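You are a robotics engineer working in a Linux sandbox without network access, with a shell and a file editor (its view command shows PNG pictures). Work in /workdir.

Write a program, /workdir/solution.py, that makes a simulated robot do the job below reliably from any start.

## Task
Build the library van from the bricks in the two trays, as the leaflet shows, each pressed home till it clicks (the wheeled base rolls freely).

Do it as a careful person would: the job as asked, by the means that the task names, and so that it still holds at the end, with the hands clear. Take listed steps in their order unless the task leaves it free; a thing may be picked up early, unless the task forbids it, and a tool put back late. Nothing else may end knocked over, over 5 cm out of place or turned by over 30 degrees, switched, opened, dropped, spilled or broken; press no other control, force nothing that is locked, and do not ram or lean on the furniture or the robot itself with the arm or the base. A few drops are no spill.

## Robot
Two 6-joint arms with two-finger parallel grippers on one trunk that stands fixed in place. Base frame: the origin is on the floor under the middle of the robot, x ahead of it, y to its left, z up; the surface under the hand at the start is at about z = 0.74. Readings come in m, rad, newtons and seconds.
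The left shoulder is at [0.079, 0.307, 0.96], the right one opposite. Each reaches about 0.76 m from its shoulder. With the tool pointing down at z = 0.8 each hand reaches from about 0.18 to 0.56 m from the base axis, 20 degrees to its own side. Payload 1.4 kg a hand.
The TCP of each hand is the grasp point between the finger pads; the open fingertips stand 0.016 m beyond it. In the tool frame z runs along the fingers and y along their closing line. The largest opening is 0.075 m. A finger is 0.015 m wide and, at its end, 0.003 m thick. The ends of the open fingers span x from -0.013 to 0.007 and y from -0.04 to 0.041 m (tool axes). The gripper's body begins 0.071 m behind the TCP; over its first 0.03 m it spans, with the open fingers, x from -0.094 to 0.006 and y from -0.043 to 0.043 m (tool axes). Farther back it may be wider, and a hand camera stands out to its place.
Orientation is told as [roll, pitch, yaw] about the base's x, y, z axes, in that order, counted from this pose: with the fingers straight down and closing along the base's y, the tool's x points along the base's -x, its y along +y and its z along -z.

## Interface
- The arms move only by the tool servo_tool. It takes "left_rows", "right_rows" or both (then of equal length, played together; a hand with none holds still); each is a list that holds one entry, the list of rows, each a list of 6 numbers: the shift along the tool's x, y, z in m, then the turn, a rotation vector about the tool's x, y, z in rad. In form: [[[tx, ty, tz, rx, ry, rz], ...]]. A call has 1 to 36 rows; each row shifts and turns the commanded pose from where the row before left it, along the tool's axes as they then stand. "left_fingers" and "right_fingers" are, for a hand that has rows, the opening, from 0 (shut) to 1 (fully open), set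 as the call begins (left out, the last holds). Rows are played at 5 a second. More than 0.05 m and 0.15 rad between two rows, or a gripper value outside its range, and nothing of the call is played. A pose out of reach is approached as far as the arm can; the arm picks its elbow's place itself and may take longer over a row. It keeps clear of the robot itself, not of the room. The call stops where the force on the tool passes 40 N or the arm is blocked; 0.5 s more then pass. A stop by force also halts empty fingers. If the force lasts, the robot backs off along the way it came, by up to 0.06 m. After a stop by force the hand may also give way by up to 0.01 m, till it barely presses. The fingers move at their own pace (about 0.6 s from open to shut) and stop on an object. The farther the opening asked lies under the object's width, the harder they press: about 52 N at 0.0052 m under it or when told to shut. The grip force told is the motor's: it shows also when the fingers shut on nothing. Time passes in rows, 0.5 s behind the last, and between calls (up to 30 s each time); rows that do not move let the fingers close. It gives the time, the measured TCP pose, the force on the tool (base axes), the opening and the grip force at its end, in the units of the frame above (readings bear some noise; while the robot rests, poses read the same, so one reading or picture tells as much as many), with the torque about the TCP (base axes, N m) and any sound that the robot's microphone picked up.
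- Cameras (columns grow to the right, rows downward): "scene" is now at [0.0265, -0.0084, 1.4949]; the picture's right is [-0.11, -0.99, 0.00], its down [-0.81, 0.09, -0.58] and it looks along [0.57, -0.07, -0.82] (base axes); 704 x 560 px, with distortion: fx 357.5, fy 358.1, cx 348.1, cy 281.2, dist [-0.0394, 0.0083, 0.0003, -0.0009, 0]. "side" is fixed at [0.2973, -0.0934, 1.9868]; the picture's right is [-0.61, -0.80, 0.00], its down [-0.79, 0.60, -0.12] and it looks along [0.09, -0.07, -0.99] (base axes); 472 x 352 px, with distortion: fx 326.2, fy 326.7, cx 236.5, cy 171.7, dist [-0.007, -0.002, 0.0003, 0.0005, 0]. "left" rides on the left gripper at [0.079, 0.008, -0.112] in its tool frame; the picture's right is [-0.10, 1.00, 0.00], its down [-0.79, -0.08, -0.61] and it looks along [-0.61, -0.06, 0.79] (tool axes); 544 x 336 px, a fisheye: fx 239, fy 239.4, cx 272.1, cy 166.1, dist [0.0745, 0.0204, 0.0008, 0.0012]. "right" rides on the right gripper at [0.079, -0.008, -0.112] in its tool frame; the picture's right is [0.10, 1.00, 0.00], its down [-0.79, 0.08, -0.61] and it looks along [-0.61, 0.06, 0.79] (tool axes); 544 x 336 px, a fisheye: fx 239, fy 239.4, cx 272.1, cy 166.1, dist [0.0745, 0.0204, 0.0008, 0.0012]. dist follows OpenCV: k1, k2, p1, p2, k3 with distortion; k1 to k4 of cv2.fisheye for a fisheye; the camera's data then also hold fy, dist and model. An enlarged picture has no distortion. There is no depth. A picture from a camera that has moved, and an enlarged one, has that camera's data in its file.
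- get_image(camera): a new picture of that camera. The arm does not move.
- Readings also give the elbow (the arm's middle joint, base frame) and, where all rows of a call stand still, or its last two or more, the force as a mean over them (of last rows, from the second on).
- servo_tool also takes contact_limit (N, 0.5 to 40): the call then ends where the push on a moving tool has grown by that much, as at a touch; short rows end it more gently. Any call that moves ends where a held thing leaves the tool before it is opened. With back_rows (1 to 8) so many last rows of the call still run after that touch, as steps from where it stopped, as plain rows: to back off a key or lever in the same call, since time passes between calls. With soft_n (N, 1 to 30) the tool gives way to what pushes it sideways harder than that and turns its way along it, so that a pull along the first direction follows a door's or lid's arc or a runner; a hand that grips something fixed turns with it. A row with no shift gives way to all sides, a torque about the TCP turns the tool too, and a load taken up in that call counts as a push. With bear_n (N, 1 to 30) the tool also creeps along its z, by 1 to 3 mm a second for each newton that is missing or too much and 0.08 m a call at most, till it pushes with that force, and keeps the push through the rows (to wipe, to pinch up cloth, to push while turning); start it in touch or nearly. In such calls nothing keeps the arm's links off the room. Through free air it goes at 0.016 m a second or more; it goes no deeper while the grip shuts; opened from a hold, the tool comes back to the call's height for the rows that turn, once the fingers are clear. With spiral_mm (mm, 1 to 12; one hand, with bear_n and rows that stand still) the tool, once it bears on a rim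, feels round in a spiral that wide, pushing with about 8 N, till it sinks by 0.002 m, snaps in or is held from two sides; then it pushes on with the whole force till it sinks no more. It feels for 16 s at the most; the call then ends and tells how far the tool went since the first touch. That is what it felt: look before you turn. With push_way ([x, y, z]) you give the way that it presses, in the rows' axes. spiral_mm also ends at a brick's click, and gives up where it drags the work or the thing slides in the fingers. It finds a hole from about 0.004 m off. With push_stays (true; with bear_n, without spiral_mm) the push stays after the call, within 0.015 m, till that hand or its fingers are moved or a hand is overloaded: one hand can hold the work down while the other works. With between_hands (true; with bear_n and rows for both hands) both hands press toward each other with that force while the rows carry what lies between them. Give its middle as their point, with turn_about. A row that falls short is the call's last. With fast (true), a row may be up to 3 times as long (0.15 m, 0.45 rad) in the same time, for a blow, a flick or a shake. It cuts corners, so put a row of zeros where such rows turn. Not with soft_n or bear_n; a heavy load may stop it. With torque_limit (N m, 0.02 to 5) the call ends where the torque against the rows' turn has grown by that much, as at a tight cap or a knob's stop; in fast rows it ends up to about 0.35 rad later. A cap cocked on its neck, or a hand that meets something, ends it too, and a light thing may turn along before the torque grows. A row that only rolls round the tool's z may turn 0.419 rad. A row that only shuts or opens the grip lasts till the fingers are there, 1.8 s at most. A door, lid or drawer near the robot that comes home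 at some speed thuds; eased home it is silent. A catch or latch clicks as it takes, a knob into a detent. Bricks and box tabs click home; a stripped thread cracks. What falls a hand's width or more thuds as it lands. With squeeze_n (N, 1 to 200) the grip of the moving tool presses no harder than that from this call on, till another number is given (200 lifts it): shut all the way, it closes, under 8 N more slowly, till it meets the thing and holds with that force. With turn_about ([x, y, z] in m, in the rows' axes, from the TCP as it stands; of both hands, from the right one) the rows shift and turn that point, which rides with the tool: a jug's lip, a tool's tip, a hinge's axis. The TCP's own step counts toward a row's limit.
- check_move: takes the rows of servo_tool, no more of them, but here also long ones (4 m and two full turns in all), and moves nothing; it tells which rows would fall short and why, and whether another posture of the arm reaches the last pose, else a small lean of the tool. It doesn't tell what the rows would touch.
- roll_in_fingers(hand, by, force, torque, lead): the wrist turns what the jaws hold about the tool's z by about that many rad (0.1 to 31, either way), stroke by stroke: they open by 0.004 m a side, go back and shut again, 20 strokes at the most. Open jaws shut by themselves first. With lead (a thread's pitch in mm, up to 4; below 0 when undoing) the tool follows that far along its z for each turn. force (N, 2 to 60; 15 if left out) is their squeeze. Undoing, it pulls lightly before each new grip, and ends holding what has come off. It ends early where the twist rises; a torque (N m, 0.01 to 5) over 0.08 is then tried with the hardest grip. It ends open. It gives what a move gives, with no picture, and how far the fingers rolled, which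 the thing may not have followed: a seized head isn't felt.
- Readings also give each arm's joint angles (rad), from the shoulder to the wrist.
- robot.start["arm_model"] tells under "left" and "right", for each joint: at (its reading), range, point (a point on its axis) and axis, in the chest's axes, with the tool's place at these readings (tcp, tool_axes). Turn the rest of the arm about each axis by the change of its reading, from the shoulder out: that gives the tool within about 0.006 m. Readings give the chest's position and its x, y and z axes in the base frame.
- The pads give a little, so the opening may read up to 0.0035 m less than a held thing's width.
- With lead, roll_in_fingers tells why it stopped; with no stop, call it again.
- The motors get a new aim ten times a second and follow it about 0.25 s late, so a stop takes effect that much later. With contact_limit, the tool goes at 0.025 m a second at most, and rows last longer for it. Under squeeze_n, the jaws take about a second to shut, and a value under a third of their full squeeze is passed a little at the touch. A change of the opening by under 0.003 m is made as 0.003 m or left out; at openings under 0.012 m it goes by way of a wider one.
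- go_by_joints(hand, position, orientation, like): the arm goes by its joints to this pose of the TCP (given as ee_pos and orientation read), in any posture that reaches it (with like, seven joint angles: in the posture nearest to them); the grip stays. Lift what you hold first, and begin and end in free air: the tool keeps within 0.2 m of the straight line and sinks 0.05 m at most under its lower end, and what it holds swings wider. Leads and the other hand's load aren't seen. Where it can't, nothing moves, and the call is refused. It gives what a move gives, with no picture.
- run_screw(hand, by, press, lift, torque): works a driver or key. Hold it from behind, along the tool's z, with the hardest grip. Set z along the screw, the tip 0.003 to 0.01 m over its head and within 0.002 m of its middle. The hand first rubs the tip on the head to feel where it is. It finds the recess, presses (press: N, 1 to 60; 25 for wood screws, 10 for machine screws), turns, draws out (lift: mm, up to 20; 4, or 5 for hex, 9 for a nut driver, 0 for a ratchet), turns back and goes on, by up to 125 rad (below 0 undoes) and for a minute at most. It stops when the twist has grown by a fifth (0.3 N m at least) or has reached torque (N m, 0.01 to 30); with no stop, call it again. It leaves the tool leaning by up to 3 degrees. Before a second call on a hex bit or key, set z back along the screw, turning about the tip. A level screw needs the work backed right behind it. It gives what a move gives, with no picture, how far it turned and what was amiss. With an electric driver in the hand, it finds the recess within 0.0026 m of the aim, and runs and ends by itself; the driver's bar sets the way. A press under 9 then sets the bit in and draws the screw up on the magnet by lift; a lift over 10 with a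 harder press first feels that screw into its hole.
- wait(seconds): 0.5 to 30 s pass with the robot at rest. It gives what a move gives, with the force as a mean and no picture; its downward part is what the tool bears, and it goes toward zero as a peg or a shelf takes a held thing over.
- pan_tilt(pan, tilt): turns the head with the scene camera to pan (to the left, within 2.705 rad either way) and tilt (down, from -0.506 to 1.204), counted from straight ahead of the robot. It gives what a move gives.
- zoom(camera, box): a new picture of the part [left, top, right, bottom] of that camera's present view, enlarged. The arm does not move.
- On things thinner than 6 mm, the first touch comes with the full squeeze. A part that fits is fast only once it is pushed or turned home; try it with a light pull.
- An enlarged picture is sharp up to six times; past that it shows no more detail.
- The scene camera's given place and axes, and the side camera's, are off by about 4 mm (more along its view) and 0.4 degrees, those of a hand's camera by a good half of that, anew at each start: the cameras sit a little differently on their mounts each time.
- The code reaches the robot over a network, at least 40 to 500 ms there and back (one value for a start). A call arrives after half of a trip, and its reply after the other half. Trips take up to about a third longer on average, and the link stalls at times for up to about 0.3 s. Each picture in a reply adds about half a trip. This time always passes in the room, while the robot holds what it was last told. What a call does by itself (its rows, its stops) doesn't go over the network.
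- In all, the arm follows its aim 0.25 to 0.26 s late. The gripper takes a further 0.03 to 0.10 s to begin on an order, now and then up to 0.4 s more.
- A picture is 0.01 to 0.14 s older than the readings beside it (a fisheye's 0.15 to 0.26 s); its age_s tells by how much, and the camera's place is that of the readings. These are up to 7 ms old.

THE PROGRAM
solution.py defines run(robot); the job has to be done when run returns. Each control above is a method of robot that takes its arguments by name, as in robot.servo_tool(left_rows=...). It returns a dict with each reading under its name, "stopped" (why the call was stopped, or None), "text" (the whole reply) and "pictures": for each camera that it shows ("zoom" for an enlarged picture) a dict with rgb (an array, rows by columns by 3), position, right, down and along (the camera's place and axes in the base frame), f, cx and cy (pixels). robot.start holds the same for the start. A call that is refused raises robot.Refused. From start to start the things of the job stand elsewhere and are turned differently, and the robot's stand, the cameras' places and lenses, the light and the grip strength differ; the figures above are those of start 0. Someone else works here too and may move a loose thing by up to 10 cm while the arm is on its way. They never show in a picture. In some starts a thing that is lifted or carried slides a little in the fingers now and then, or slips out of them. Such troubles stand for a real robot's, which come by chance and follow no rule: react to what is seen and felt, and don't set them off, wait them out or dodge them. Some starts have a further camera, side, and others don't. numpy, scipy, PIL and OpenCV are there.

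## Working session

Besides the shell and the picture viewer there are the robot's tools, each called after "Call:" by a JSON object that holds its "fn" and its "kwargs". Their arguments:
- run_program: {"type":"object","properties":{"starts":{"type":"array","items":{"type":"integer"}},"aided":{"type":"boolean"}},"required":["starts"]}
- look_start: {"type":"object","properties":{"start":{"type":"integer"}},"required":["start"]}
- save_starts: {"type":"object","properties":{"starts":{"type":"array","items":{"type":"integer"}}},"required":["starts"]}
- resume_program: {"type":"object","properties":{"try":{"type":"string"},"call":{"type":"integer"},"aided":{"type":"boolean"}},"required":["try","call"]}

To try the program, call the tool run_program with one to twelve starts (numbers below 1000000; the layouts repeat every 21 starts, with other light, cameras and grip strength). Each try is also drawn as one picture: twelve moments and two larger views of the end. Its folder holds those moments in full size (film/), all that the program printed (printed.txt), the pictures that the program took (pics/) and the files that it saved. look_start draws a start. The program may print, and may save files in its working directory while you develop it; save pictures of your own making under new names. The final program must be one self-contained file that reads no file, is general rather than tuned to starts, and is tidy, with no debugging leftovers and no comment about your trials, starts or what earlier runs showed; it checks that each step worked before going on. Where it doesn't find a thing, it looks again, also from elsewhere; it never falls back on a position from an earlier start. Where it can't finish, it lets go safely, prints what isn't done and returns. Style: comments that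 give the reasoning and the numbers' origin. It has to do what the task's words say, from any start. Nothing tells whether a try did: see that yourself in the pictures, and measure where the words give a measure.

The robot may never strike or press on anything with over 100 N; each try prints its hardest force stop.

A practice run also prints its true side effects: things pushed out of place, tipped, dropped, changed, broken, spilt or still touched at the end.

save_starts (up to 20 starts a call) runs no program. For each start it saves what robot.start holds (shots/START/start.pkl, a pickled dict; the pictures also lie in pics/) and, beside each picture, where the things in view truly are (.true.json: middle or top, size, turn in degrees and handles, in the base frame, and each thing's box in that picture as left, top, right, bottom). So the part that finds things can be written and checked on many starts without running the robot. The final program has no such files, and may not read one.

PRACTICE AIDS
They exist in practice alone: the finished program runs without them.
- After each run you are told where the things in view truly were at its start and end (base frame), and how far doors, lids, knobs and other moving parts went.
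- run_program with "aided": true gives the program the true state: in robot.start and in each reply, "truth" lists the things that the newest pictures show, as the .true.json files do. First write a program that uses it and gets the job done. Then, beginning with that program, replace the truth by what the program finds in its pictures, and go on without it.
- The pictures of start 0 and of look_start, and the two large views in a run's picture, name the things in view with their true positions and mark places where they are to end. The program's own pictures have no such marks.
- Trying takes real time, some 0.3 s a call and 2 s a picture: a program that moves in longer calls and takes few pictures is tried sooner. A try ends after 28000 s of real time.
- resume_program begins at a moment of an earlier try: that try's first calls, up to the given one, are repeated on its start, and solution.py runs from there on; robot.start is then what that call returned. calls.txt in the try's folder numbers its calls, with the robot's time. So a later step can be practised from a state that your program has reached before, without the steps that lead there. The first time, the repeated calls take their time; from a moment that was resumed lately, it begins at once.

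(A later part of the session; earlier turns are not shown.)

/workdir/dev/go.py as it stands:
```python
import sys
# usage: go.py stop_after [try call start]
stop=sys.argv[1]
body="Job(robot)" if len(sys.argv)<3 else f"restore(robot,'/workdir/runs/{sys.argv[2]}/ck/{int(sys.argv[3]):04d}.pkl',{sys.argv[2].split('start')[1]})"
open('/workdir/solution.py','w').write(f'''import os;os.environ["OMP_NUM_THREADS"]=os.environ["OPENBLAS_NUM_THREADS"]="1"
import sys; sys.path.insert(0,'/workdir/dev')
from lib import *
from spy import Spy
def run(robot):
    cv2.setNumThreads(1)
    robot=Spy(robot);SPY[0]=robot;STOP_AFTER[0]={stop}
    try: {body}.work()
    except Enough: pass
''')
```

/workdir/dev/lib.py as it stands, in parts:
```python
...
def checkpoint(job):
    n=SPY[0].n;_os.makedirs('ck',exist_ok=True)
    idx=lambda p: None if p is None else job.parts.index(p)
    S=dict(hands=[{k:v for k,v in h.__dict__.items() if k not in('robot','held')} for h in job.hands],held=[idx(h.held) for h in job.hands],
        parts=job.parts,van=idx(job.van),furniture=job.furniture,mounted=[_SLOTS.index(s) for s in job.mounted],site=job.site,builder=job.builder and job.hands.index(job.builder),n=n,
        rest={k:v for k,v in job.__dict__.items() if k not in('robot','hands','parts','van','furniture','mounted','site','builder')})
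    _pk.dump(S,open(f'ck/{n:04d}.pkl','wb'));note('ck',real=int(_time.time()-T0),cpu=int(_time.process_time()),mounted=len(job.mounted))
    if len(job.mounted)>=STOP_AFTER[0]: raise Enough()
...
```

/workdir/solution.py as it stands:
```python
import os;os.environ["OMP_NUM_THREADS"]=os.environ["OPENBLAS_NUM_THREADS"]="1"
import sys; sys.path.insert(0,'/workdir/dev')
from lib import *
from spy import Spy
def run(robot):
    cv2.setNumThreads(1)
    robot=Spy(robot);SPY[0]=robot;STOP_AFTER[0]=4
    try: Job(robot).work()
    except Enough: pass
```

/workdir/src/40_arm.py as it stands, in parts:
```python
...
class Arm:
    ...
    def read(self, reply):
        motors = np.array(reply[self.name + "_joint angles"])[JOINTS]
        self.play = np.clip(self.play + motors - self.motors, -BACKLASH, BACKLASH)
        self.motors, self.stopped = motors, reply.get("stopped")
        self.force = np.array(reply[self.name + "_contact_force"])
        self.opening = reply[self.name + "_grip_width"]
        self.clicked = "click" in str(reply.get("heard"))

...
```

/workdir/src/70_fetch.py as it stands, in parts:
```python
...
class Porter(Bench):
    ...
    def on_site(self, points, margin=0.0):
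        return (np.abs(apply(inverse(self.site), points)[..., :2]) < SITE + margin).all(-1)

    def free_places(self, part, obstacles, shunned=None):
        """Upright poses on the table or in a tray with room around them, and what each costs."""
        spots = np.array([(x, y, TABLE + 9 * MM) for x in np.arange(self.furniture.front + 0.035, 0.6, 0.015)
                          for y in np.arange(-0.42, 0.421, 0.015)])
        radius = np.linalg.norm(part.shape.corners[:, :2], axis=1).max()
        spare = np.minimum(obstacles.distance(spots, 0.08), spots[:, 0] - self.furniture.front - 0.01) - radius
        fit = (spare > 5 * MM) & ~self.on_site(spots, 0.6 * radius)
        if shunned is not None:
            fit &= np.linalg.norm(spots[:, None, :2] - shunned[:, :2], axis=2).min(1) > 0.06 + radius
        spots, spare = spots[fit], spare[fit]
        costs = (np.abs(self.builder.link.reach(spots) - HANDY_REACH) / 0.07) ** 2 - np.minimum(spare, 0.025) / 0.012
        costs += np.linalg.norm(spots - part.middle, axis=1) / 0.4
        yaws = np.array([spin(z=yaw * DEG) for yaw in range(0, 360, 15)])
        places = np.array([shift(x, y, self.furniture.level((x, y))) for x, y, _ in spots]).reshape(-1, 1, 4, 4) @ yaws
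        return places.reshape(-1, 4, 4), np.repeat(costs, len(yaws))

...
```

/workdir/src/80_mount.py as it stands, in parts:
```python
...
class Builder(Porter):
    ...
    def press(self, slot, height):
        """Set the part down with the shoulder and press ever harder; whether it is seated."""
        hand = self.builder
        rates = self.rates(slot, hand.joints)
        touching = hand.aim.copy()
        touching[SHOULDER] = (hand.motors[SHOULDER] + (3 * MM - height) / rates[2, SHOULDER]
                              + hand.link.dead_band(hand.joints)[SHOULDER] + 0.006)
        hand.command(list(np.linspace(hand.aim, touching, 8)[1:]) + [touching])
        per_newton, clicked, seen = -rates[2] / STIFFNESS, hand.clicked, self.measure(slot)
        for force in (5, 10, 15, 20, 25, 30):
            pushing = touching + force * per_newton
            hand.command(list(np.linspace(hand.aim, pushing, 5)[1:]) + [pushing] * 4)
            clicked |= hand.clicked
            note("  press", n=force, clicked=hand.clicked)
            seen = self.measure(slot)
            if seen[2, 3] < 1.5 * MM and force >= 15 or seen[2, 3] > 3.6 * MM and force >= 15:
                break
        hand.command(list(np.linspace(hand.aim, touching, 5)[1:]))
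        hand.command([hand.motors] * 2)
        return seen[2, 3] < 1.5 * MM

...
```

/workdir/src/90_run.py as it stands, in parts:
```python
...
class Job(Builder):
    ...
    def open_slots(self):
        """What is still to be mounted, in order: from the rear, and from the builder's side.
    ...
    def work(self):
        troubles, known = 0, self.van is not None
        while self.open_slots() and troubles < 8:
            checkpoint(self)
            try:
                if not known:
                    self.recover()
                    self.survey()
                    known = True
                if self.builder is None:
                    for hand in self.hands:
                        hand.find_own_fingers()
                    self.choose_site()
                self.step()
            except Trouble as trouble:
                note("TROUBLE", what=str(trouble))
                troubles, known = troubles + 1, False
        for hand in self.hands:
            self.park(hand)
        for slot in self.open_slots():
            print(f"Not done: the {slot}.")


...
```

```bash
cd /workdir && awk '$1>=622 && $1<=650' runs/022_start1/notes.txt | cut -c1-200; ls runs/022_start1/fits | awk '$1>="0620" && $1<="0650"'; cat dev/mont.py
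```

```text
623 hold score=0.338 miss=[0.1 0.0 0.1 0.1 -0.1 -0.0] opening=0.0627 hold=[-1.2 -0.3 39.0 -179.7 0.1 0.2]
624   down miss=[-0.4 -0.9 -0.2 0.3 0.0 -0.0] force=[0.9 0.6 -1.4]
627 locate hand=right part=black base score=0.387 miss=[0.9 -0.4 0.7 0.1 -0.2 0.1]
627 ck real=876 cpu=59 mounted=0
627 PICK hand=right part=teal brick 2x4 cost=0.15 reach=0.433
627 travel hand=right route=1 room=26
630 locate hand=right part=teal brick 2x4 score=0.6 miss=[-0.3 -1.9 0.7 0.3 0.5 -1.1]
632 locate hand=right part=teal brick 2x4 score=0.0169 miss=[-4.0 -4.4 -3.8 0.2 -0.4 -1.4]
632 TROUBLE what=the teal brick 2x4 is not where it was
632 ck real=885 cpu=60 mounted=0
634 travel hand=right route=1 room=26
644 SURVEY found=21 wanted=21
644 PICK hand=right part=teal brick 2x4 cost=0.15 reach=0.48
644 travel hand=right route=1 room=26
646 locate hand=right part=teal brick 2x4 score=0.581 miss=[-2.6 1.6 0.1 0.0 0.4 -1.6]
648 locate hand=right part=teal brick 2x4 score=0.549 miss=[3.9 -2.8 -0.8 0.0 0.0 0.3]
648   above miss=[-4.2 -1.4 -28.2 -0.3 0.1 0.3] room=7
650 locate hand=right part=teal brick 2x4 score=0.536 miss=[-0.9 0.7 0.1 -0.0 -0.1 -0.2]
650   above miss=[0.5 1.3 -25.6 0.1 -0.2 -0.1] room=7
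0620.jpg
0623.jpg
0627.jpg
0630.jpg
0632.jpg
0644.jpg
0646.jpg
0648.jpg
import sys,cv2,numpy as np
def mont(ims,cols,out,scale=1.0):
    ims=[cv2.imread(i) if isinstance(i,str) else i for i in ims]
    if scale!=1: ims=[cv2.resize(i,None,fx=scale,fy=scale,interpolation=cv2.INTER_CUBIC if scale>1 else cv2.INTER_AREA) for i in ims]
    h=max(i.shape[0] for i in ims);w=max(i.shape[1] for i in ims)
    rows=(len(ims)+cols-1)//cols
    M=np.zeros((rows*h,cols*w,3),np.uint8)
    for k,i in enumerate(ims):
        M[k//cols*h:k//cols*h+i.shape[0],k%cols*w:k%cols*w+i.shape[1]]=i
    cv2.imwrite(out,M)
if __name__=='__main__':
    mont(sys.argv[4:],int(sys.argv[2]),sys.argv[1],float(sys.argv[3]))
```

```bash
cd /workdir && python dev/mont.py dev/m1.png 3 0.8 runs/022_start1/fits/06{30,32,46}.jpg
```

```text
(no output)
```

View /workdir/dev/m1.png

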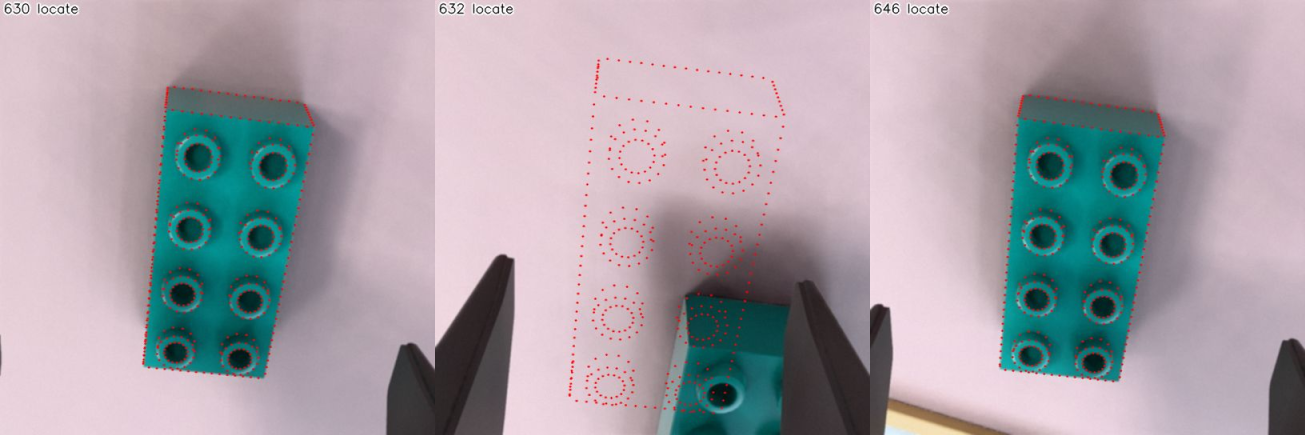

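```bash
cd /workdir && python - <<'E'
import re
p='src/70_fetch.py';s=open(p).read()
s=s.replace("~self.on_site(spots, 0.6 * radius)","~self.on_site(spots, radius - 3 * MM)")
open(p,'w').write(s)
p='src/90_run.py';s=open(p).read()
s=s.replace('''        troubles, known = 0, self.van is not None
        while self.open_slots() and troubles < 8:
            checkpoint(self)
            try:
''','''        troubles, moves, known = 0, 0, self.van is not None
        while self.open_slots() and troubles < 4 and moves < 14:
            checkpoint(self)
            mounted, moves = len(self.mounted), moves + 1
            try:
''').replace('''                troubles, known = troubles + 1, False
''','''                troubles, known = troubles + 1, False
            if len(self.mounted) > mounted:
                troubles = moves = 0
''')
open(p,'w').write(s)
p='src/80_mount.py';s=open(p).read()
s=s.replace("for force in (5, 10, 15, 20, 25, 30):","for force in (5, 10, 15, 20, 25, 30, 34):")
s=s.replace("if seen[2, 3] < 1.5 * MM and force >= 15 or seen[2, 3] > 3.6 * MM and force >= 15:","if seen[2, 3] < 1.0 * MM and force >= 10 or seen[2, 3] > 3.6 * MM and force >= 15:")
open(p,'w').write(s)
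E
python dev/go.py 99
```

```text
(no output)
```

Call:
{"fn": "run_program", "kwargs": {"starts": [1,2,3,5]}}

```text
start 1: the program ran to its end; ended at 808 s after 450 calls; force stops 0; side effects: none; picture: runs/023_start1/film.png
truly, at the start (base frame, m): black wheeled base middle [0.48, -0.037, 0.758], turned 158.0 degrees; teal two-by-four brick middle [0.669, -0.353, 0.758], turned 177.0 degrees; teal two-by-four brick middle [0.476, -0.413, 0.758], turned 104.0 degrees; teal two-by-four brick middle [0.644, -0.049, 0.752], turned -73.0 degrees; teal two-by-four sloped brick middle [0.352, -0.147, 0.752], turned -48.0 degrees; red one-by-two brick middle [0.576, 0.06, 0.752], turned 20.0 degrees; yellow one-by-two brick middle [0.703, 0.364, 0.752], turned -130.0 degrees; blue one-by-two brick middle [0.592, 0.158, 0.758], turned 80.0 degrees; green one-by-two brick middle [0.641, -0.188, 0.752], turned -40.0 degrees; purple one-by-two brick middle [0.623, -0.421, 0.758], turned -64.0 degrees; orange one-by-two brick middle [0.366, 0.073, 0.752], turned 24.0 degrees; white one-by-two window frame middle [0.33, -0.334, 0.761], turned 108.0 degrees; white one-by-two window frame middle [0.337, -0.384, 0.761], turned -118.0 degrees; white one-by-four window frame middle [0.331, -0.242, 0.761], turned -89.0 degrees; white one-by-four window frame middle [0.437, -0.149, 0.761], turned 14.0 degrees; teal two-by-four building plate middle [0.549, 0.309, 0.751], turned -7.0 degrees
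truly, at the end (base frame, m): black wheeled base middle [0.389, -0.161, 0.758], turned -64.0 degrees; teal two-by-four brick middle [0.39, -0.125, 0.784], turned 116.0 degrees; teal two-by-four brick middle [0.361, -0.139, 0.784], turned -64.0 degrees; teal two-by-four brick middle [0.397, -0.176, 0.784], turned -154.0 degrees; teal two-by-four sloped brick middle [0.411, -0.204, 0.784], turned -64.0 degrees; red one-by-two brick middle [0.372, -0.125, 0.803], turned 27.0 degrees; yellow one-by-two brick middle [0.351, 0.055, 0.748], turned 74.0 degrees; blue one-by-two brick middle [0.592, 0.158, 0.758], turned 80.0 degrees; green one-by-two brick middle [0.641, -0.188, 0.752], turned -40.0 degrees; purple one-by-two brick middle [0.623, -0.421, 0.758], turned -64.0 degrees; orange one-by-two brick middle [0.381, 0.056, 0.752], turned 30.0 degrees; white one-by-two window frame middle [0.33, -0.334, 0.761], turned 108.0 degrees; white one-by-two window frame middle [0.337, -0.384, 0.761], turned -118.0 degrees; white one-by-four window frame middle [0.331, -0.242, 0.761], turned -89.0 degrees; white one-by-four window frame middle [0.504, -0.182, 0.761], turned -162.0 degrees; teal two-by-four building plate middle [0.549, 0.309, 0.751], turned -7.0 degrees
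Not done: the yellow brick 1x2 at (-1.5, 0).
Not done: the blue brick 1x2 at (-0.5, 0).
Not done: the green brick 1x2 at (-2.5, 0).
Not done: the purple brick 1x2 at (-1.5, 0).
Not done: the orange brick 1x2 at (-0.5, 0).
Not done: the white window 1x2 at (1, -1.5).
Not done: the white window 1x2 at (1, 1.5).
Not done: the white window 1x4 at (-3.5, 0).
Not done: the white window 1x4 at (2.5, 0).
Not done: the teal plate 2x4 at (-2, -1).
Not done: the teal plate 2x4 at (-2, 1).
Not done: the white plate 3x4 at (1.5, 0).
Not done: the yellow slope 2x2 at (-3, 0).
Not done: the yellow slope 2x2 at (-1, 0).
Not done: the orange round 1x1 at (1.5, -0.5).

start 2: the program ran to its end; ended at 2805 s after 1796 calls; force stops 1, the hardest at 40 N; side effects: van is still touched; picture: runs/023_start2/film.png
truly, at the start (base frame, m): black wheeled base middle [0.463, 0.006, 0.758], turned -157.0 degrees; teal two-by-four brick middle [0.54, -0.123, 0.752], turned -123.0 degrees; teal two-by-four brick middle [0.298, -0.518, 0.752], turned 3.0 degrees; teal two-by-four brick middle [0.653, -0.009, 0.752], turned 72.0 degrees; teal two-by-four sloped brick middle [0.315, -0.09, 0.752], turned 2.0 degrees; red one-by-two brick middle [0.459, 0.25, 0.758], turned -22.0 degrees; yellow one-by-two brick middle [0.49, 0.477, 0.752], turned 81.0 degrees; blue one-by-two brick middle [0.435, 0.325, 0.758], turned -174.0 degrees; green one-by-two brick middle [0.436, -0.458, 0.752], turned -101.0 degrees; purple one-by-two brick middle [0.58, -0.036, 0.752], turned 76.0 degrees; orange one-by-two brick middle [0.333, 0.201, 0.758], turned -31.0 degrees; white one-by-two window frame middle [0.43, -0.092, 0.761], turned 16.0 degrees; white one-by-two window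 frame middle [0.324, -0.471, 0.761], turned 151.0 degrees; white one-by-four window frame middle [0.554, -0.286, 0.767], turned -86.0 degrees; white one-by-four window frame middle [0.386, -0.289, 0.767], turned 96.0 degrees; teal two-by-four building plate middle [0.581, 0.369, 0.751], turned 81.0 degrees
truly, at the end (base frame, m): black wheeled base middle [0.382, 0.083, 0.758], turned -99.0 degrees; teal two-by-four brick middle [0.392, 0.048, 0.784], turned -99.0 degrees; teal two-by-four brick middle [0.361, 0.054, 0.784], turned -99.0 degrees; teal two-by-four brick middle [0.384, 0.099, 0.784], turned 171.0 degrees; teal two-by-four sloped brick middle [0.39, 0.13, 0.784], turned 81.0 degrees; red one-by-two brick middle [0.3, 0.437, 1.024], turned -62.0 degrees; yellow one-by-two brick middle [0.378, 0.059, 0.803], turned 171.0 degrees; blue one-by-two brick middle [0.38, 0.075, 0.803], turned -9.0 degrees; green one-by-two brick middle [0.293, 0.432, 1.043], turned -62.0 degrees; purple one-by-two brick middle [0.58, -0.036, 0.752], turned 76.0 degrees; orange one-by-two brick middle [0.333, 0.202, 0.758], turned -31.0 degrees; white one-by-two window frame middle [0.43, -0.092, 0.761], turned 16.0 degrees; white one-by-two window frame middle [0.324, -0.471, 0.761], turned 151.0 degrees; white one-by-four window frame middle [0.554, -0.286, 0.767], turned -86.0 degrees; white one-by-four window frame middle [0.386, -0.289, 0.767], turned 96.0 degrees; teal two-by-four building plate middle [0.581, 0.369, 0.751], turned 81.0 degrees
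Not done: the green brick 1x2 at (-2.5, 0).
Not done: the purple brick 1x2 at (-1.5, 0).
Not done: the orange brick 1x2 at (-0.5, 0).
Not done: the white window 1x2 at (1, 1.5).
Not done: the white window 1x2 at (1, -1.5).
Not done: the white window 1x4 at (-3.5, 0).
Not done: the white window 1x4 at (2.5, 0).
Not done: the teal plate 2x4 at (-2, 1).
Not done: the teal plate 2x4 at (-2, -1).
Not done: the white plate 3x4 at (1.5, 0).
Not done: the yellow slope 2x2 at (-3, 0).
Not done: the yellow slope 2x2 at (-1, 0).
Not done: the orange round 1x1 at (1.5, -0.5).

start 3: the program ran to its end; ended at 1427 s after 904 calls; force stops 0; side effects: none; picture: runs/023_start3/film.png
truly, at the start (base frame, m): black wheeled base middle [0.51, 0.001, 0.758], turned -91.0 degrees; teal two-by-four brick middle [0.285, -0.397, 0.752], turned -103.0 degrees; teal two-by-four brick middle [0.576, -0.271, 0.758], turned 135.0 degrees; teal two-by-four brick middle [0.382, -0.026, 0.752], turned 30.0 degrees; teal two-by-four sloped brick middle [0.495, -0.118, 0.752], turned 162.0 degrees; red one-by-two brick middle [0.573, 0.391, 0.758], turned -9.0 degrees; yellow one-by-two brick middle [0.51, 0.373, 0.758], turned -24.0 degrees; blue one-by-two brick middle [0.617, 0.083, 0.752], turned 75.0 degrees; green one-by-two brick middle [0.387, 0.041, 0.752], turned 15.0 degrees; purple one-by-two brick middle [0.575, -0.423, 0.758], turned -24.0 degrees; orange one-by-two brick middle [0.341, 0.36, 0.758], turned -35.0 degrees; white one-by-two window frame middle [0.313, -0.005, 0.761], turned 120.0 degrees; white one-by-two window frame middle [0.28, -0.173, 0.761], turned -123.0 degrees; white one-by-four window frame middle [0.609, -0.068, 0.761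], turned -17.0 degrees; white one-by-four window frame middle [0.468, -0.313, 0.767], turned -58.0 degrees; teal two-by-four building plate middle [0.544, 0.492, 0.745], turned -149.0 degrees
truly, at the end (base frame, m): black wheeled base middle [0.37, -0.137, 0.758], turned -58.0 degrees; teal two-by-four brick middle [0.373, -0.173, 0.784], turned -58.0 degrees; teal two-by-four brick middle [0.362, -0.124, 0.784], turned -148.0 degrees; teal two-by-four brick middle [0.401, -0.156, 0.784], turned -58.0 degrees; teal two-by-four sloped brick middle [0.345, -0.096, 0.784], turned 122.0 degrees; red one-by-two brick middle [0.391, -0.171, 0.803], turned 32.0 degrees; yellow one-by-two brick middle [0.383, -0.158, 0.803], turned 33.0 degrees; blue one-by-two brick middle [0.374, -0.144, 0.803], turned 33.0 degrees; green one-by-two brick middle [0.391, -0.171, 0.823], turned -148.0 degrees; purple one-by-two brick middle [0.383, -0.157, 0.823], turned 33.0 degrees; orange one-by-two brick middle [0.374, -0.144, 0.822], turned -147.0 degrees; white one-by-two window frame middle [0.341, -0.136, 0.813], turned 123.0 degrees; white one-by-two window frame middle [0.382, -0.111, 0.813], turned 122.0 degrees; white one-by-four window frame middle [0.349, -0.102, 0.814], turned -148.0 degrees; white one-by-four window frame middle [0.4, -0.185, 0.813], turned -148.0 degrees; teal two-by-four building plate middle [0.544, 0.492, 0.745], turned -149.0 degrees
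Not done: the teal plate 2x4 at (-2, 1).
Not done: the teal plate 2x4 at (-2, -1).
Not done: the white plate 3x4 at (1.5, 0).
Not done: the yellow slope 2x2 at (-3, 0).
Not done: the yellow slope 2x2 at (-1, 0).
Not done: the orange round 1x1 at (1.5, -0.5).

start 5: the program ran to its end; ended at 1867 s after 1024 calls; force stops 0; side effects: none; picture: runs/023_start5/film.png
truly, at the start (base frame, m): black wheeled base middle [0.598, 0.042, 0.758], turned 13.0 degrees; teal two-by-four brick middle [0.647, -0.069, 0.752], turned 89.0 degrees; teal two-by-four brick middle [0.433, 0.101, 0.752], turned -176.0 degrees; teal two-by-four brick middle [0.354, 0.174, 0.752], turned -143.0 degrees; teal two-by-four sloped brick middle [0.514, -0.344, 0.758], turned 136.0 degrees; red one-by-two brick middle [0.443, 0.153, 0.752], turned 69.0 degrees; yellow one-by-two brick middle [0.549, 0.145, 0.752], turned -168.0 degrees; blue one-by-two brick middle [0.532, 0.246, 0.758], turned 61.0 degrees; green one-by-two brick middle [0.335, -0.108, 0.752], turned 89.0 degrees; purple one-by-two brick middle [0.62, -0.226, 0.758], turned -164.0 degrees; orange one-by-two brick middle [0.326, 0.576, 0.752], turned 109.0 degrees; white one-by-two window frame middle [0.379, -0.193, 0.767], turned -106.0 degrees; white one-by-two window frame middle [0.399, -0.077, 0.761], turned -111.0 degrees; white one-by-four window frame middle [0.458, 0.001, 0.761], turned -105.0 degrees; white one-by-four window frame middle [0.42, -0.461, 0.761], turned 110.0 degrees; teal two-by-four building plate middle [0.505, 0.412, 0.751], turned -16.0 degrees
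truly, at the end (base frame, m): black wheeled base middle [0.41, 0.143, 0.758], turned -119.0 degrees; teal two-by-four brick middle [0.402, 0.129, 0.784], turned 151.0 degrees; teal two-by-four brick middle [0.412, 0.179, 0.784], turned -119.0 degrees; teal two-by-four brick middle [0.44, 0.163, 0.784], turned 61.0 degrees; teal two-by-four sloped brick middle [0.387, 0.101, 0.784], turned -119.0 degrees; red one-by-two brick middle [0.43, 0.178, 0.803], turned 151.0 degrees; yellow one-by-two brick middle [0.422, 0.164, 0.803], turned -30.0 degrees; blue one-by-two brick middle [0.414, 0.15, 0.803], turned 151.0 degrees; green one-by-two brick middle [0.43, 0.178, 0.822], turned 150.0 degrees; purple one-by-two brick middle [0.422, 0.164, 0.822], turned 150.0 degrees; orange one-by-two brick middle [0.414, 0.15, 0.822], turned -29.0 degrees; white one-by-two window frame middle [0.423, 0.117, 0.813], turned 60.0 degrees; white one-by-two window frame middle [0.381, 0.141, 0.813], turned 61.0 degrees; white one-by-four window frame middle [0.391, 0.108, 0.813], turned 151.0 degrees; white one-by-four window frame middle [0.438, 0.192, 0.813], turned -29.0 degrees; teal two-by-four building plate middle [0.505, 0.412, 0.751], turned -16.0 degrees
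Not done: the teal plate 2x4 at (-2, -1).
Not done: the teal plate 2x4 at (-2, 1).
Not done: the white plate 3x4 at (1.5, 0).
Not done: the yellow slope 2x2 at (-3, 0).
Not done: the yellow slope 2x2 at (-1, 0).
Not done: the orange round 1x1 at (1.5, -0.5).
```

```bash
cd /workdir; for s in 1 2 3 5; do echo == $s; grep "TROUBLE\|STOPPED\|MISSED\|SEATED\|SURVEY\|SITE" runs/023_start$s/notes.txt | cut -c1-150; grep " ck " runs/023_start$s/notes.txt | tail -1; done
```

```text
== 1
12 SURVEY found=21 wanted=21
14 SITE hand=right site=[390.0 -160.0 740.0 0.0 0.0 113.0] reach=0.358
127 SEATED seen=[-0.3 0.0 -0.0 -0.5 -0.1 -0.0] spot=[0.188 -0.17] view=[1 -0.00162]
200 SEATED seen=[-0.1 0.1 0.2 -0.8 0.3 0.2] spot=[-0.0406 0.115] view=[-0.00393 -1]
279 SEATED seen=[-0.1 -0.8 -0.2 0.1 0.4 0.2] spot=[-0.0913 -0.0345] view=[0.00294 1]
324 SEATED seen=[0.1 -0.1 -0.7 0.5 0.4 -0.1] spot=[0.139 0.0733] view=[-1 0.00295]
395 SEATED seen=[0.1 0.0 0.2 -0.2 -0.3 0.8] spot=[0.0171 0.0921] view=[-1 0.00235]
420 TROUBLE what=the yellow brick 1x2 is not where it was
432 SURVEY found=15 wanted=16
432 TROUBLE what=no yellow brick 1x2 is to be seen
441 SURVEY found=15 wanted=16
441 TROUBLE what=no yellow brick 1x2 is to be seen
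450 SURVEY found=15 wanted=16
450 TROUBLE what=no yellow brick 1x2 is to be seen
441 ck real=784 cpu=67 mounted=5
== 2
12 SURVEY found=21 wanted=21
14 SITE hand=left site=[360.0 60.0 740.0 0.0 0.0 51.3] reach=0.384
119 SEATED seen=[-0.4 -0.0 -0.3 0.5 0.3 0.0] spot=[-0.0861 0.0478] view=[1 -0.000119]
190 SEATED seen=[-0.1 0.0 0.2 0.8 0.2 -0.0] spot=[0.113 0.116] view=[0.00334 1]
259 SEATED seen=[0.2 -0.6 0.0 0.5 -0.5 -0.2] spot=[-0.205 -0.103] view=[0.00137 1]
302 SEATED seen=[-1.0 0.1 -1.1 0.1 1.0 0.1] spot=[0.0192 -0.141] view=[-1 -0.00236]
341 MISSED spot=[-0.229 -0.056]
397 SEATED seen=[-0.0 0.5 -0.3 0.3 -0.7 -0.1] spot=[-0.132 0.171] view=[-0.0025 -1]
434 SEATED seen=[0.0 -0.7 0.0 -0.3 -0.3 -0.2] spot=[-0.106 -0.0474] view=[-5.62e-05 1]
482 SEATED seen=[-0.1 -0.1 -0.6 1.2 0.5 0.0] spot=[-0.0631 0.0998] view=[-0.00382 1]
566 MISSED spot=[0.188 -0.0824]
596 MISSED spot=[-0.271 0.294]
635 MISSED spot=[0.0693 -0.089]
655 MISSED spot=[0.0131 -0.294]
708 MISSED spot=[0.112 0.175]
755 MISSED spot=[-0.27 0.728]
800 MISSED spot=[-0.175 -0.639]
848 MISSED spot=[-0.158 0.699]
889 MISSED spot=[-0.138 -0.653]
890 TROUBLE what=the green brick 1x2 does not find its studs
908 SURVEY found=14 wanted=14
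960 MISSED spot=[-0.0995 0.269]
990 MISSED spot=[-0.166 -0.085]
1016 MISSED spot=[0.0586 -0.256]
1038 MISSED spot=[0.0364 0.302]
1068 MISSED spot=[0.243 -0.497]
1117 MISSED spot=[-0.235 0.877]
1139 MISSED spot=[-0.159 -0.641]
1163 MISSED spot=[0.249 0.464]
1183 MISSED spot=[0.312 0.0904]
1209 MISSED spot=[-0.16 -1.18]
1262 MISSED spot=[0.353 0.804]
1292 MISSED spot=[-0.247 -0.0313]
1293 TROUBLE what=the green brick 1x2 does not find its studs
1311 SURVEY found=14 wanted=14
1361 MISSED spot=[-0.152 0.0605]
1415 MISSED spot=[-0.186 -0.0213]
1435 MISSED spot=[0.104 -0.23]
1457 MISSED spot=[0.0973 0.313]
1488 MISSED spot=[0.116 -0.666]
1518 MISSED spot=[-0.0658 0.753]
1547 MISSED spot=[-0.306 -0.649]
1571 MISSED spot=[0.457 0.0904]
1593 MISSED spot=[-0.0382 0.873]
1634 MISSED spot=[0.27 -0.761]
1641 TROUBLE what=the green brick 1x2 does not find its studs
1659 SURVEY found=14 wanted=14
1707 MISSED spot=[0.238 -0.0136]
1733 MISSED spot=[0.106 0.15]
1762 MISSED spot=[-0.0338 -0.133]
1795 STOPPED why=stopped in row 8 (left hand): the force on the tool passed its limit at 40 N (the readings are from after the stop); the commanded po
1795 TROUBLE what=the left arm was stopped: stopped in row 8 (left hand): the force on the tool passed its limit at 40 N (the readings are from after 
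1641 ck real=3679 cpu=197 mounted=7
== 3
12 SURVEY found=21 wanted=21
14 SITE hand=right site=[360.0 -120.0 740.0 0.0 0.0 121.0] reach=0.35
90 SEATED seen=[0.2 -0.2 0.2 -0.0 0.2 -0.0] spot=[0.0173 0.0877] view=[0.00247 1]
137 SEATED seen=[-0.1 -0.0 0.2 1.0 0.2 0.0] spot=[0.0182 -0.118] view=[0.000482 1]
204 SEATED seen=[0.2 -0.6 -0.0 1.0 -0.4 -0.1] spot=[-0.176 -0.175] view=[0.0011 1]
280 SEATED seen=[-0.7 0.2 -0.8 0.2 1.7 0.0] spot=[-0.0416 0.0821] view=[-1 -0.00452]
336 MISSED spot=[0.0879 -0.00675]
357 SEATED seen=[-0.3 -0.0 -0.1 -0.4 0.5 0.6] spot=[-0.43 0.0676] view=[1 0.001]
407 SEATED seen=[-0.0 -0.5 -0.0 0.2 -0.0 -0.1] spot=[-0.165 -0.088] view=[-0.00404 1]
468 SEATED seen=[0.2 -0.1 -1.0 1.2 -0.0 -0.9] spot=[0.132 -0.113] view=[-0.00949 1]
515 MISSED spot=[0.121 -0.117]
530 SEATED seen=[-0.1 0.7 -0.3 -1.0 -1.0 0.1] spot=[0.00954 -0.0469] view=[0.00056 -1]
593 SEATED seen=[0.0 -0.2 -0.0 0.5 -0.4 0.9] spot=[0.0326 -0.109] view=[-0.00714 1]
667 SEATED seen=[0.2 0.0 -0.6 1.6 -0.3 0.8] spot=[-0.0885 0.018] view=[-0.00645 1]
708 SEATED seen=[0.6 -0.1 -0.2 -0.0 1.1 0.2] spot=[0.0354 -0.0404] view=[-1 -0.00552]
752 SEATED seen=[-0.4 -0.4 -0.4 0.1 -0.1 0.1] spot=[0.0234 0.159] view=[-0.00384 1]
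797 SEATED seen=[0.1 0.6 -0.6 0.1 -0.7 0.1] spot=[-0.144 0.128] view=[0.00139 -1]
871 SEATED seen=[0.0 -0.7 -0.0 1.7 0.1 0.2] spot=[-0.212 -0.0344] view=[-0.00294 1]
874 TROUBLE what=the teal plate 2x4 at (-2, 1) is out of reach
886 SURVEY found=7 wanted=7
886 TROUBLE what=the teal plate 2x4 at (-2, 1) is out of reach
895 SURVEY found=7 wanted=7
895 TROUBLE what=the teal plate 2x4 at (-2, 1) is out of reach
904 SURVEY found=7 wanted=7
904 TROUBLE what=the teal plate 2x4 at (-2, 1) is out of reach
895 ck real=1644 cpu=112 mounted=14
== 5
12 SURVEY found=21 wanted=21
14 SITE hand=left site=[400.0 120.0 740.0 0.0 0.0 62.1] reach=0.385
141 SEATED seen=[0.1 0.2 0.1 -0.2 0.2 0.2] spot=[-0.00267 0.0406] view=[0.0053 -1]
186 SEATED seen=[0.0 0.0 0.2 -0.8 -0.4 -0.0] spot=[0.163 0.00984] view=[0.00391 -1]
196 TROUBLE what=the teal brick 2x4 is not where it was
208 SURVEY found=19 wanted=19
268 MISSED spot=[-0.00896 -0.104]
291 SEATED seen=[-0.1 0.6 -0.8 0.2 0.3 0.2] spot=[0.0446 0.351] view=[0.000227 -1]
364 SEATED seen=[-0.0 0.0 -0.1 -0.5 0.3 0.0] spot=[0.12 -0.0367] view=[-1 -0.00185]
410 SEATED seen=[0.4 0.0 -0.4 0.1 -0.6 -1.2] spot=[0.253 -0.0705] view=[-1 -0.00247]
470 SEATED seen=[0.2 -0.2 0.2 0.6 0.4 -0.6] spot=[0.177 -0.0157] view=[0.0064 1]
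521 SEATED seen=[0.1 0.2 0.4 0.0 -0.2 1.2] spot=[-0.0408 -0.111] view=[0.00143 1]
570 SEATED seen=[-0.1 0.9 -0.9 0.5 -0.4 -0.8] spot=[0.113 0.02] view=[-0.000235 -1]
682 SEATED seen=[0.1 -0.3 -0.2 0.3 0.3 -0.3] spot=[0.185 0.142] view=[0.000398 1]
719 SEATED seen=[-0.1 -0.2 -0.4 1.0 0.0 1.0] spot=[-0.182 -0.143] view=[-0.000771 1]
772 SEATED seen=[0.6 0.0 -0.8 0.1 0.5 0.5] spot=[0.0402 -0.0347] view=[-1 -0.0102]
834 SEATED seen=[0.7 -0.1 -0.8 -0.8 0.5 -0.5] spot=[0.143 -0.126] view=[-1 0.0114]
930 SEATED seen=[0.1 0.6 -0.8 0.0 0.4 -0.2] spot=[-0.0163 -0.285] view=[0.00106 -1]
991 SEATED seen=[-0.1 -0.7 -0.6 1.5 -0.0 -0.2] spot=[0.142 -0.113] view=[0.0042 1]
994 TROUBLE what=the teal plate 2x4 at (-2, -1) is out of reach
1006 SURVEY found=7 wanted=7
1006 TROUBLE what=the teal plate 2x4 at (-2, -1) is out of reach
1015 SURVEY found=7 wanted=7
1015 TROUBLE what=the teal plate 2x4 at (-2, -1) is out of reach
1024 SURVEY found=7 wanted=7
1024 TROUBLE what=the teal plate 2x4 at (-2, -1) is out of reach
1015 ck real=2115 cpu=131 mounted=14
```

```bash
cd /workdir && awk '$1>=396 && $1<=432' runs/023_start1/notes.txt | cut -c1-170; ls runs/023_start1/fits | awk '$1>="0398" && $1<="0432"' | tr '\n' ' '; echo; awk '$1>=500 && $1<=600' runs/023_start2/notes.txt | grep -v "travel\|land at" | cut -c1-150 | sed 's/scores=//; s/measure seen=//' | head -70
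```

```text
398 locate hand=right part=black base score=0.421 miss=[-0.3 -0.1 0.2 0.2 0.1 0.1]
398 ck real=710 cpu=46 mounted=5
398 PICK hand=left part=yellow brick 1x2 cost=3.5 reach=0.649
398 travel hand=right route=1 room=26
399 travel hand=left route=1 room=21.3
401 locate hand=left part=yellow brick 1x2 score=0.583 miss=[1.4 0.5 -11.8 2.0 2.3 -1.0]
403 locate hand=left part=yellow brick 1x2 score=0.52 miss=[-2.9 -1.8 1.3 -0.1 0.0 -0.2]
403   above miss=[-1.4 1.8 -21.5 -0.4 -0.1 -0.1] room=7
405 locate hand=left part=yellow brick 1x2 score=0.531 miss=[1.4 0.2 -0.5 0.1 -0.1 0.1]
405   above miss=[2.6 2.8 -26.6 -0.3 0.2 0.1] room=7
407 locate hand=left part=yellow brick 1x2 score=0.571 miss=[-0.8 -0.6 1.8 0.0 -0.2 -0.1]
407   above miss=[-2.9 -0.7 -24.9 0.2 -0.1 -0.3] room=7
409 locate hand=left part=yellow brick 1x2 score=0.571 miss=[0.7 0.7 -0.6 -0.0 0.1 0.1]
409   above miss=[1.6 -0.1 -25.4 -0.2 0.0 0.2] room=7
410   at grip miss=[-4.1 -5.3 -8.6 0.2 -0.0 0.4] force=[-7.4 -0.4 1.2]
411   shut miss=[-7.5 -6.7 -8.1 0.6 -0.5 0.0] force=[2.6 0.5 0.4] opening=0.015
413 hold score=0.261 miss=[32.6 -0.1 1.4 -1.6 2.8 0.3] opening=0.015 hold=[16.8 0.0 26.4 0.0 -134.4 0.0]
413 PUT hand=left part=yellow brick 1x2 at=[342.0 15.0 740.0 -0.0 -0.0 -105.0]
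413 travel hand=left route=3 room=14.7
416 hold score=0.255 miss=[-9.6 -4.2 0.7 0.6 0.5 -1.4] opening=0.0147 hold=[-7.1 -0.1 48.7 -1.1 -131.6 -1.7]
417   down miss=[-17.2 5.8 -6.8 -0.7 -3.1 0.2] force=[-5 2.1 8.3]
420 locate hand=left part=yellow brick 1x2 score=0.162 miss=[18.9 -8.8 1.1 -0.8 -0.6 -4.2]
420 TROUBLE what=the yellow brick 1x2 is not where it was
420 ck real=746 cpu=47 mounted=5
422 travel hand=left route=1 room=26
432 SURVEY found=15 wanted=16
432 TROUBLE what=no yellow brick 1x2 is to be seen
432 ck real=766 cpu=57 mounted=5
0398.jpg 0401.jpg 0403.jpg 0405.jpg 0407.jpg 0409.jpg 0413.jpg 0416.jpg 0420.jpg 
500   down miss=[2.0 0.9 -0.1 -0.2 0.3 -0.2] force=[-1.1 -1.8 3.5]
503 locate hand=right part=green brick 1x2 score=0.537 miss=[0.1 -0.6 -0.6 0.1 -0.5 0.4]
503 ck real=919 cpu=56 mounted=7
503 PICK hand=left part=green brick 1x2 cost=0.15 reach=0.434
507 locate hand=left part=green brick 1x2 score=0.578 miss=[0.4 -2.8 0.0 0.4 0.6 0.4]
509 locate hand=left part=green brick 1x2 score=0.524 miss=[0.1 -1.2 -0.4 -0.3 0.0 -0.3]
509   above miss=[2.2 -1.3 -26.5 0.1 0.4 -0.4] room=7
511 locate hand=left part=green brick 1x2 score=0.537 miss=[-0.8 0.6 -0.5 0.0 0.0 0.1]
511   above miss=[0.7 0.6 -27.1 -0.2 0.1 -0.0] room=7
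512   at grip miss=[1.0 0.8 -1.4 -0.3 0.1 -0.0] force=[-1.3 1.6 -0.2]
513   shut miss=[1.0 0.8 -1.4 -0.3 0.1 -0.0] force=[-0.8 1.7 0.7] opening=0.031
515 hold score=0.438 miss=[-0.1 -0.1 0.2 -0.3 0.3 -0.0] opening=0.031 hold=[-1.9 -0.0 25.6 127.2 127.2 0.1]
515   will do room=4.91 upright=0.499
515 MOUNT slot=green brick 1x2 at (-2.5, 0)
517 hold score=0.397 miss=[0.1 0.4 -0.8 -0.7 0.2 0.0] opening=0.031 hold=[-2.0 -0.1 25.4 -127.0 126.9 -0.1]
518 locate hand=left part=black base score=0.425 miss=[-2.7 0.4 -0.5 0.3 0.2 -0.3]
520 [-6.1 6.9 19.3 1.0 1.3 -1.4] [0.396 0.389] van=[2.4 -1.2 1.4 -0.3 0.1 0.4] force=[0.4 0.6 0.3]
522 [-6.6 4.5 20.1 1.4 1.8 -1.1] [0.411 0.392] van=[0.6 -0.2 0.1 -0.0 -0.1 0.0] force=[-0.5 0.5 -0.4]
524 [-7.3 4.2 8.0 1.3 1.6 -1.1] [0.427 0.383] van=[-0.1 -0.3 0.2 -0.1 0.1 -0.0] force=[-0.1 0.9 0.5]
526 [-0.6 -0.3 8.6 -0.1 0.2 -1.1] [0.432 0.372] van=[-0.5 0.0 -0.3 -0.0 0.2 -0.0] force=[-0.6 1.4 -0.7]
528 [-0.0 -0.4 8.6 -0.1 0.0 -1.1] [0.422 0.372] van=[-0.0 -0.4 0.0 -0.0 0.0 -0.0] force=[-0.7 1.5 -1.1]
530 [-0.4 0.4 8.3 0.1 0.2 -1.2] [0.428 0.369] van=[0.1 -0.2 0.2 -0.0 -0.0 0.1] force=[-0.2 1.1 0.1]
532 [-2.8 0.4 8.3 -0.1 0.7 -1.2] [0.431 0.376] van=[-0.8 -0.1 0.1 -0.0 0.0 -0.1] force=[-1 2 -0.5]
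534 [-2.3 0.4 8.3 0.0 0.5 -1.2] [0.43 0.362] van=[-0.1 0.8 -0.2 0.1 -0.0 -0.1] force=[-1.3 2.1 -0.6]
536 [-0.6 0.0 8.4 -0.1 0.2 -1.2] [0.433 0.372] van=[-0.1 -0.5 -0.1 -0.0 0.0 0.0] force=[0.1 -0.1 0.1]
538 [-0.7 0.8 8.2 0.1 0.2 -1.2] [0.395 0.367] van=[0.0 -0.4 0.1 -0.1 -0.0 -0.0] force=[-0.5 0.5 -0.1]
540 [-0.8 0.6 8.2 0.1 0.2 -1.1] [0.419 0.363] van=[0.4 -0.1 0.1 -0.0 -0.1 -0.0] force=[0.4 0.4 -1.1]
542 [-3.1 -0.2 8.4 -0.2 0.6 -1.2] [0.416 0.38] van=[-0.3 0.4 0.0 0.0 0.1 0.0] force=[0 1.1 -0.1]
544 [-2.2 0.4 8.3 -0.0 0.4 -1.2] [0.418 0.371] van=[0.1 0.4 -0.2 0.1 -0.0 -0.0] force=[-1.6 1.4 -0.6]
546 [-0.2 -0.0 8.5 -0.1 0.0 -1.2] [0.424 0.368] van=[-0.1 -0.2 -0.1 0.0 -0.0 0.0] force=[0.1 -0.8 -0.8]
548 [-1.6 0.4 8.3 -0.0 0.3 -1.2] [0.429 0.374] van=[-0.1 -0.4 0.1 -0.1 0.0 -0.0] force=[1.2 -0.1 -0.6]
550 [0.4 -0.2 2.9 -0.2 -0.5 -1.2] [0.421 0.373] van=[0.5 1.3 -0.9 0.2 -0.1 0.0] force=[-0.7 1.1 0.9]
551   press n=5 clicked=True
552 [0.7 -0.1 1.9 -0.2 -0.7 -1.1] [0.411 0.373] van=[0.2 0.4 -0.9 0.1 -0.0 -0.1] force=[-3 2.9 6]
553   press n=10 clicked=False
554 [0.7 -0.2 1.8 -0.3 -0.6 -1.1] [0.402 0.366] van=[-0.2 0.0 0.0 0.0 0.0 0.0] force=[-0.3 0.8 11]
555   press n=15 clicked=False
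556 [0.7 -0.3 1.9 -0.2 -0.6 -1.1] [0.403 0.375] van=[-0.2 0.5 -0.9 0.1 0.0 0.0] force=[-0.9 2.4 16.3]
557   press n=20 clicked=False
558 [0.6 -0.3 1.9 -0.3 -0.6 -1.0] [0.406 0.368] van=[0.1 0.4 -0.7 0.1 0.0 -0.0] force=[-2.4 2.4 22]
559   press n=25 clicked=False
560 [0.6 -0.3 2.0 -0.3 -0.9 -1.0] [0.408 0.38] van=[-0.1 1.1 -1.5 0.2 -0.1 -0.0] force=[-1.5 2.2 25.9]
561   press n=30 clicked=False
562 [0.6 -0.2 1.9 -0.3 -0.9 -1.0] [0.416 0.381] van=[0.8 4.0 -4.3 0.7 -0.1 0.0] force=[-1 1 28.6]
563   press n=34 clicked=False
564 [0.5 -0.3 2.0 -0.3 -0.9 -0.9] [0.415 0.369] van=[-0.1 0.0 -0.2 -0.0 0.0 -0.0] force=[-2.4 1.3 31.6]
566 MISSED spot=[0.188 -0.0824]
568 [-1.5 0.2 6.7 -0.4 0.0 -1.0] [0.421 0.382] van=[-0.3 -6.3 8.0 -1.2 0.2 0.1] force=[2.5 -0.3 -0.4]
570 [-1.7 -0.4 6.8 -0.5 0.1 -1.0] [0.42 0.385] van=[0.0 0.2 0.0 0.0 -0.1 0.0] force=[1.2 -0.6 0.3]
572 [-1.7 0.4 6.7 -0.2 0.1 -1.0] [0.41 0.391] van=[0.4 -0.4 -0.0 -0.1 -0.1 -0.0] force=[0.4 1.2 0.2]
574 [-1.6 0.5 6.6 -0.2 0.0 -1.0] [0.414 0.385] van=[0.1 0.5 0.2 0.1 -0.0 0.0] force=[-2.3 1.7 0.6]
576 [-2.8 0.8 6.6 -0.2 0.2 -1.0] [0.431 0.385] van=[-0.2 -0.5 -0.1 -0.1 0.0 0.0] force=[-0.4 0.4 -0.4]
578 [-1.4 0.5 6.5 -0.3 -0.1 -1.0] [0.422 0.389] van=[0.1 0.2 0.1 0.0 -0.0 -0.0] force=[-1.1 1.5 0.3]
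580 [0.5 -0.1 1.9 -0.4 -0.8 -1.0] [0.418 0.379] van=[-0.0 -0.0 0.1 -0.0 0.0 0.0] force=[-2.2 2.5 1.9]
581   press n=5 clicked=False
582 [0.5 -0.1 2.0 -0.4 -0.7 -1.0] [0.409 0.382] van=[0.1 0.5 -0.4 0.1 -0.0 -0.0] force=[-1.9 2.7 6.7]
583   press n=10 clicked=False
584 [0.4 -0.2 2.1 -0.3 -0.8 -1.0] [0.409 0.382] van=[-0.2 0.4 -0.7 0.1 0.0 -0.0] force=[0.5 0.3 11.9]
585   press n=15 clicked=False
586 [0.4 -0.2 2.1 -0.2 -0.7 -1.0] [0.424 0.381] van=[0.1 0.3 -0.3 0.1 -0.0 0.0] force=[-1.9 2.3 15.9]
587   press n=20 clicked=False
588 [0.4 -0.3 2.3 -0.2 -0.7 -0.9] [0.429 0.382] van=[-0.6 -0.1 -1.0 0.0 0.1 -0.0] force=[-2.1 2.9 21.6]
589   press n=25 clicked=False
590 [0.4 -0.2 2.2 -0.1 -0.7 -0.8] [0.429 0.383] van=[0.4 1.2 -1.0 0.2 -0.1 -0.1] force=[-1.5 1.4 25.8]
591   press n=30 clicked=False
592 [0.4 -0.2 2.2 -0.1 -0.8 -0.8] [0.42 0.379] van=[0.3 3.6 -4.1 0.7 -0.0 0.1] force=[-0.4 1.8 29.4]
593   press n=34 clicked=False
594 [0.3 -0.3 2.3 -0.1 -0.8 -0.8] [0.43 0.385] van=[0.0 0.4 -0.8 0.1 -0.0 -0.0] force=[-1.4 1.8 32.6]
596 MISSED spot=[-0.271 0.294]
598 [-0.8 0.1 5.1 -0.2 -0.2 -0.8] [0.425 0.383] van=[-0.5 -6.1 8.4 -1.2 0.2 0.1] force=[1.5 -1.9 0.2]
```

```bash
cd /workdir && python dev/mont.py dev/m1.png 3 0.9 runs/023_start2/fits/0{548,552,568}.jpg runs/023_start1/fits/0{409,413,416}.jpg; awk '$1>=322 && $1<=400' runs/023_start2/notes.txt | grep -v "travel\|land at" | cut -c1-150 | sed 's/scores=//; s/measure seen=//; s/van=\[[^]]*\]//' | awk '$1<=346 || $1>=380'
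```

```text
323 [-8.2 4.5 8.8 1.5 1.6 -0.4] [0.387 0.422]  force=[-1.8 1.5 0]
325 [-0.7 -1.2 9.9 0.1 0.2 -0.4] [0.407 0.436]  force=[0.7 -0.2 -0.4]
327 [-2.4 -0.1 9.7 0.3 0.5 -0.4] [0.407 0.434]  force=[-1.3 1.4 -0.4]
329 [-0.9 -0.0 9.5 0.4 0.2 -0.4] [0.417 0.428]  force=[0 0.4 -0.2]
331 [-2.7 0.4 9.3 0.2 0.5 -0.4] [0.414 0.439]  force=[-0.5 0.5 0]
333 [0.3 -0.3 2.8 0.1 -0.5 -0.4] [0.422 0.435]  force=[-1.4 2.2 2]
334   press n=5 clicked=False
335 [0.4 -0.6 3.4 0.2 -0.7 -0.5] [0.37 0.444]  force=[-3.2 2.8 6.8]
336   press n=10 clicked=False
337 [0.4 -0.7 3.5 0.1 -0.9 -0.5] [0.374 0.443]  force=[-2.4 3.1 12.5]
338   press n=15 clicked=True
339 [0.5 -0.9 3.8 -0.5 -1.3 -0.5] [0.391 0.43]  force=[-2.2 1.7 16.4]
341 MISSED spot=[-0.229 -0.056]
343 [-0.8 -0.7 6.7 -0.5 -1.0 -0.6] [0.383 0.422]  force=[-0.6 -0.2 -1.2]
345 [-0.8 0.0 6.5 -0.2 -1.0 -0.6] [0.386 0.43]  force=[-1.1 0.5 0]
380 [-2.9 0.7 8.7 0.5 0.6 -0.1] [0.407 0.431]  force=[-1.4 0.8 0.3]
382 [-3.3 0.8 8.6 0.5 0.7 -0.1] [0.411 0.425]  force=[1.4 -0.7 -0.3]
384 [-3.0 0.7 8.8 0.5 0.5 -0.1] [0.414 0.433]  force=[-0.3 0.9 -1.4]
386 [-1.7 0.4 8.9 0.5 0.3 -0.1] [0.402 0.42]  force=[0.3 0.4 0.4]
388 [-2.4 0.6 8.7 0.5 0.4 -0.1] [0.393 0.42]  force=[-1.2 0.7 -0.2]
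390 [-0.1 0.4 3.4 0.3 -0.4 -0.0] [0.398 0.43]  force=[-1.7 1.1 2.9]
391   press n=5 clicked=False
392 [-0.1 0.5 2.3 0.2 -0.5 -0.0] [0.411 0.428]  force=[-0.7 1.4 5.5]
393   press n=10 clicked=True
394 [-0.0 0.5 -0.3 0.4 -0.7 -0.1] [0.39 0.443]  force=[0.5 1.5 9.3]
397 [-0.0 0.5 -0.3 0.3 -0.7 -0.1] [0.388 0.442]  force=[-0.9 0.1 1.3]
397 SEATED seen=[-0.0 0.5 -0.3 0.3 -0.7 -0.1] spot=[-0.132 0.171] view=[-0.0025 -1]
400 locate hand=left part=black base score=0.433 miss=[-0.2 -0.6 0.4 0.2 0.1 0.2]
400 ck real=706 cpu=47 mounted=5
400 PICK hand=left part=yellow brick 1x2 cost=0.347 reach=0.471
```

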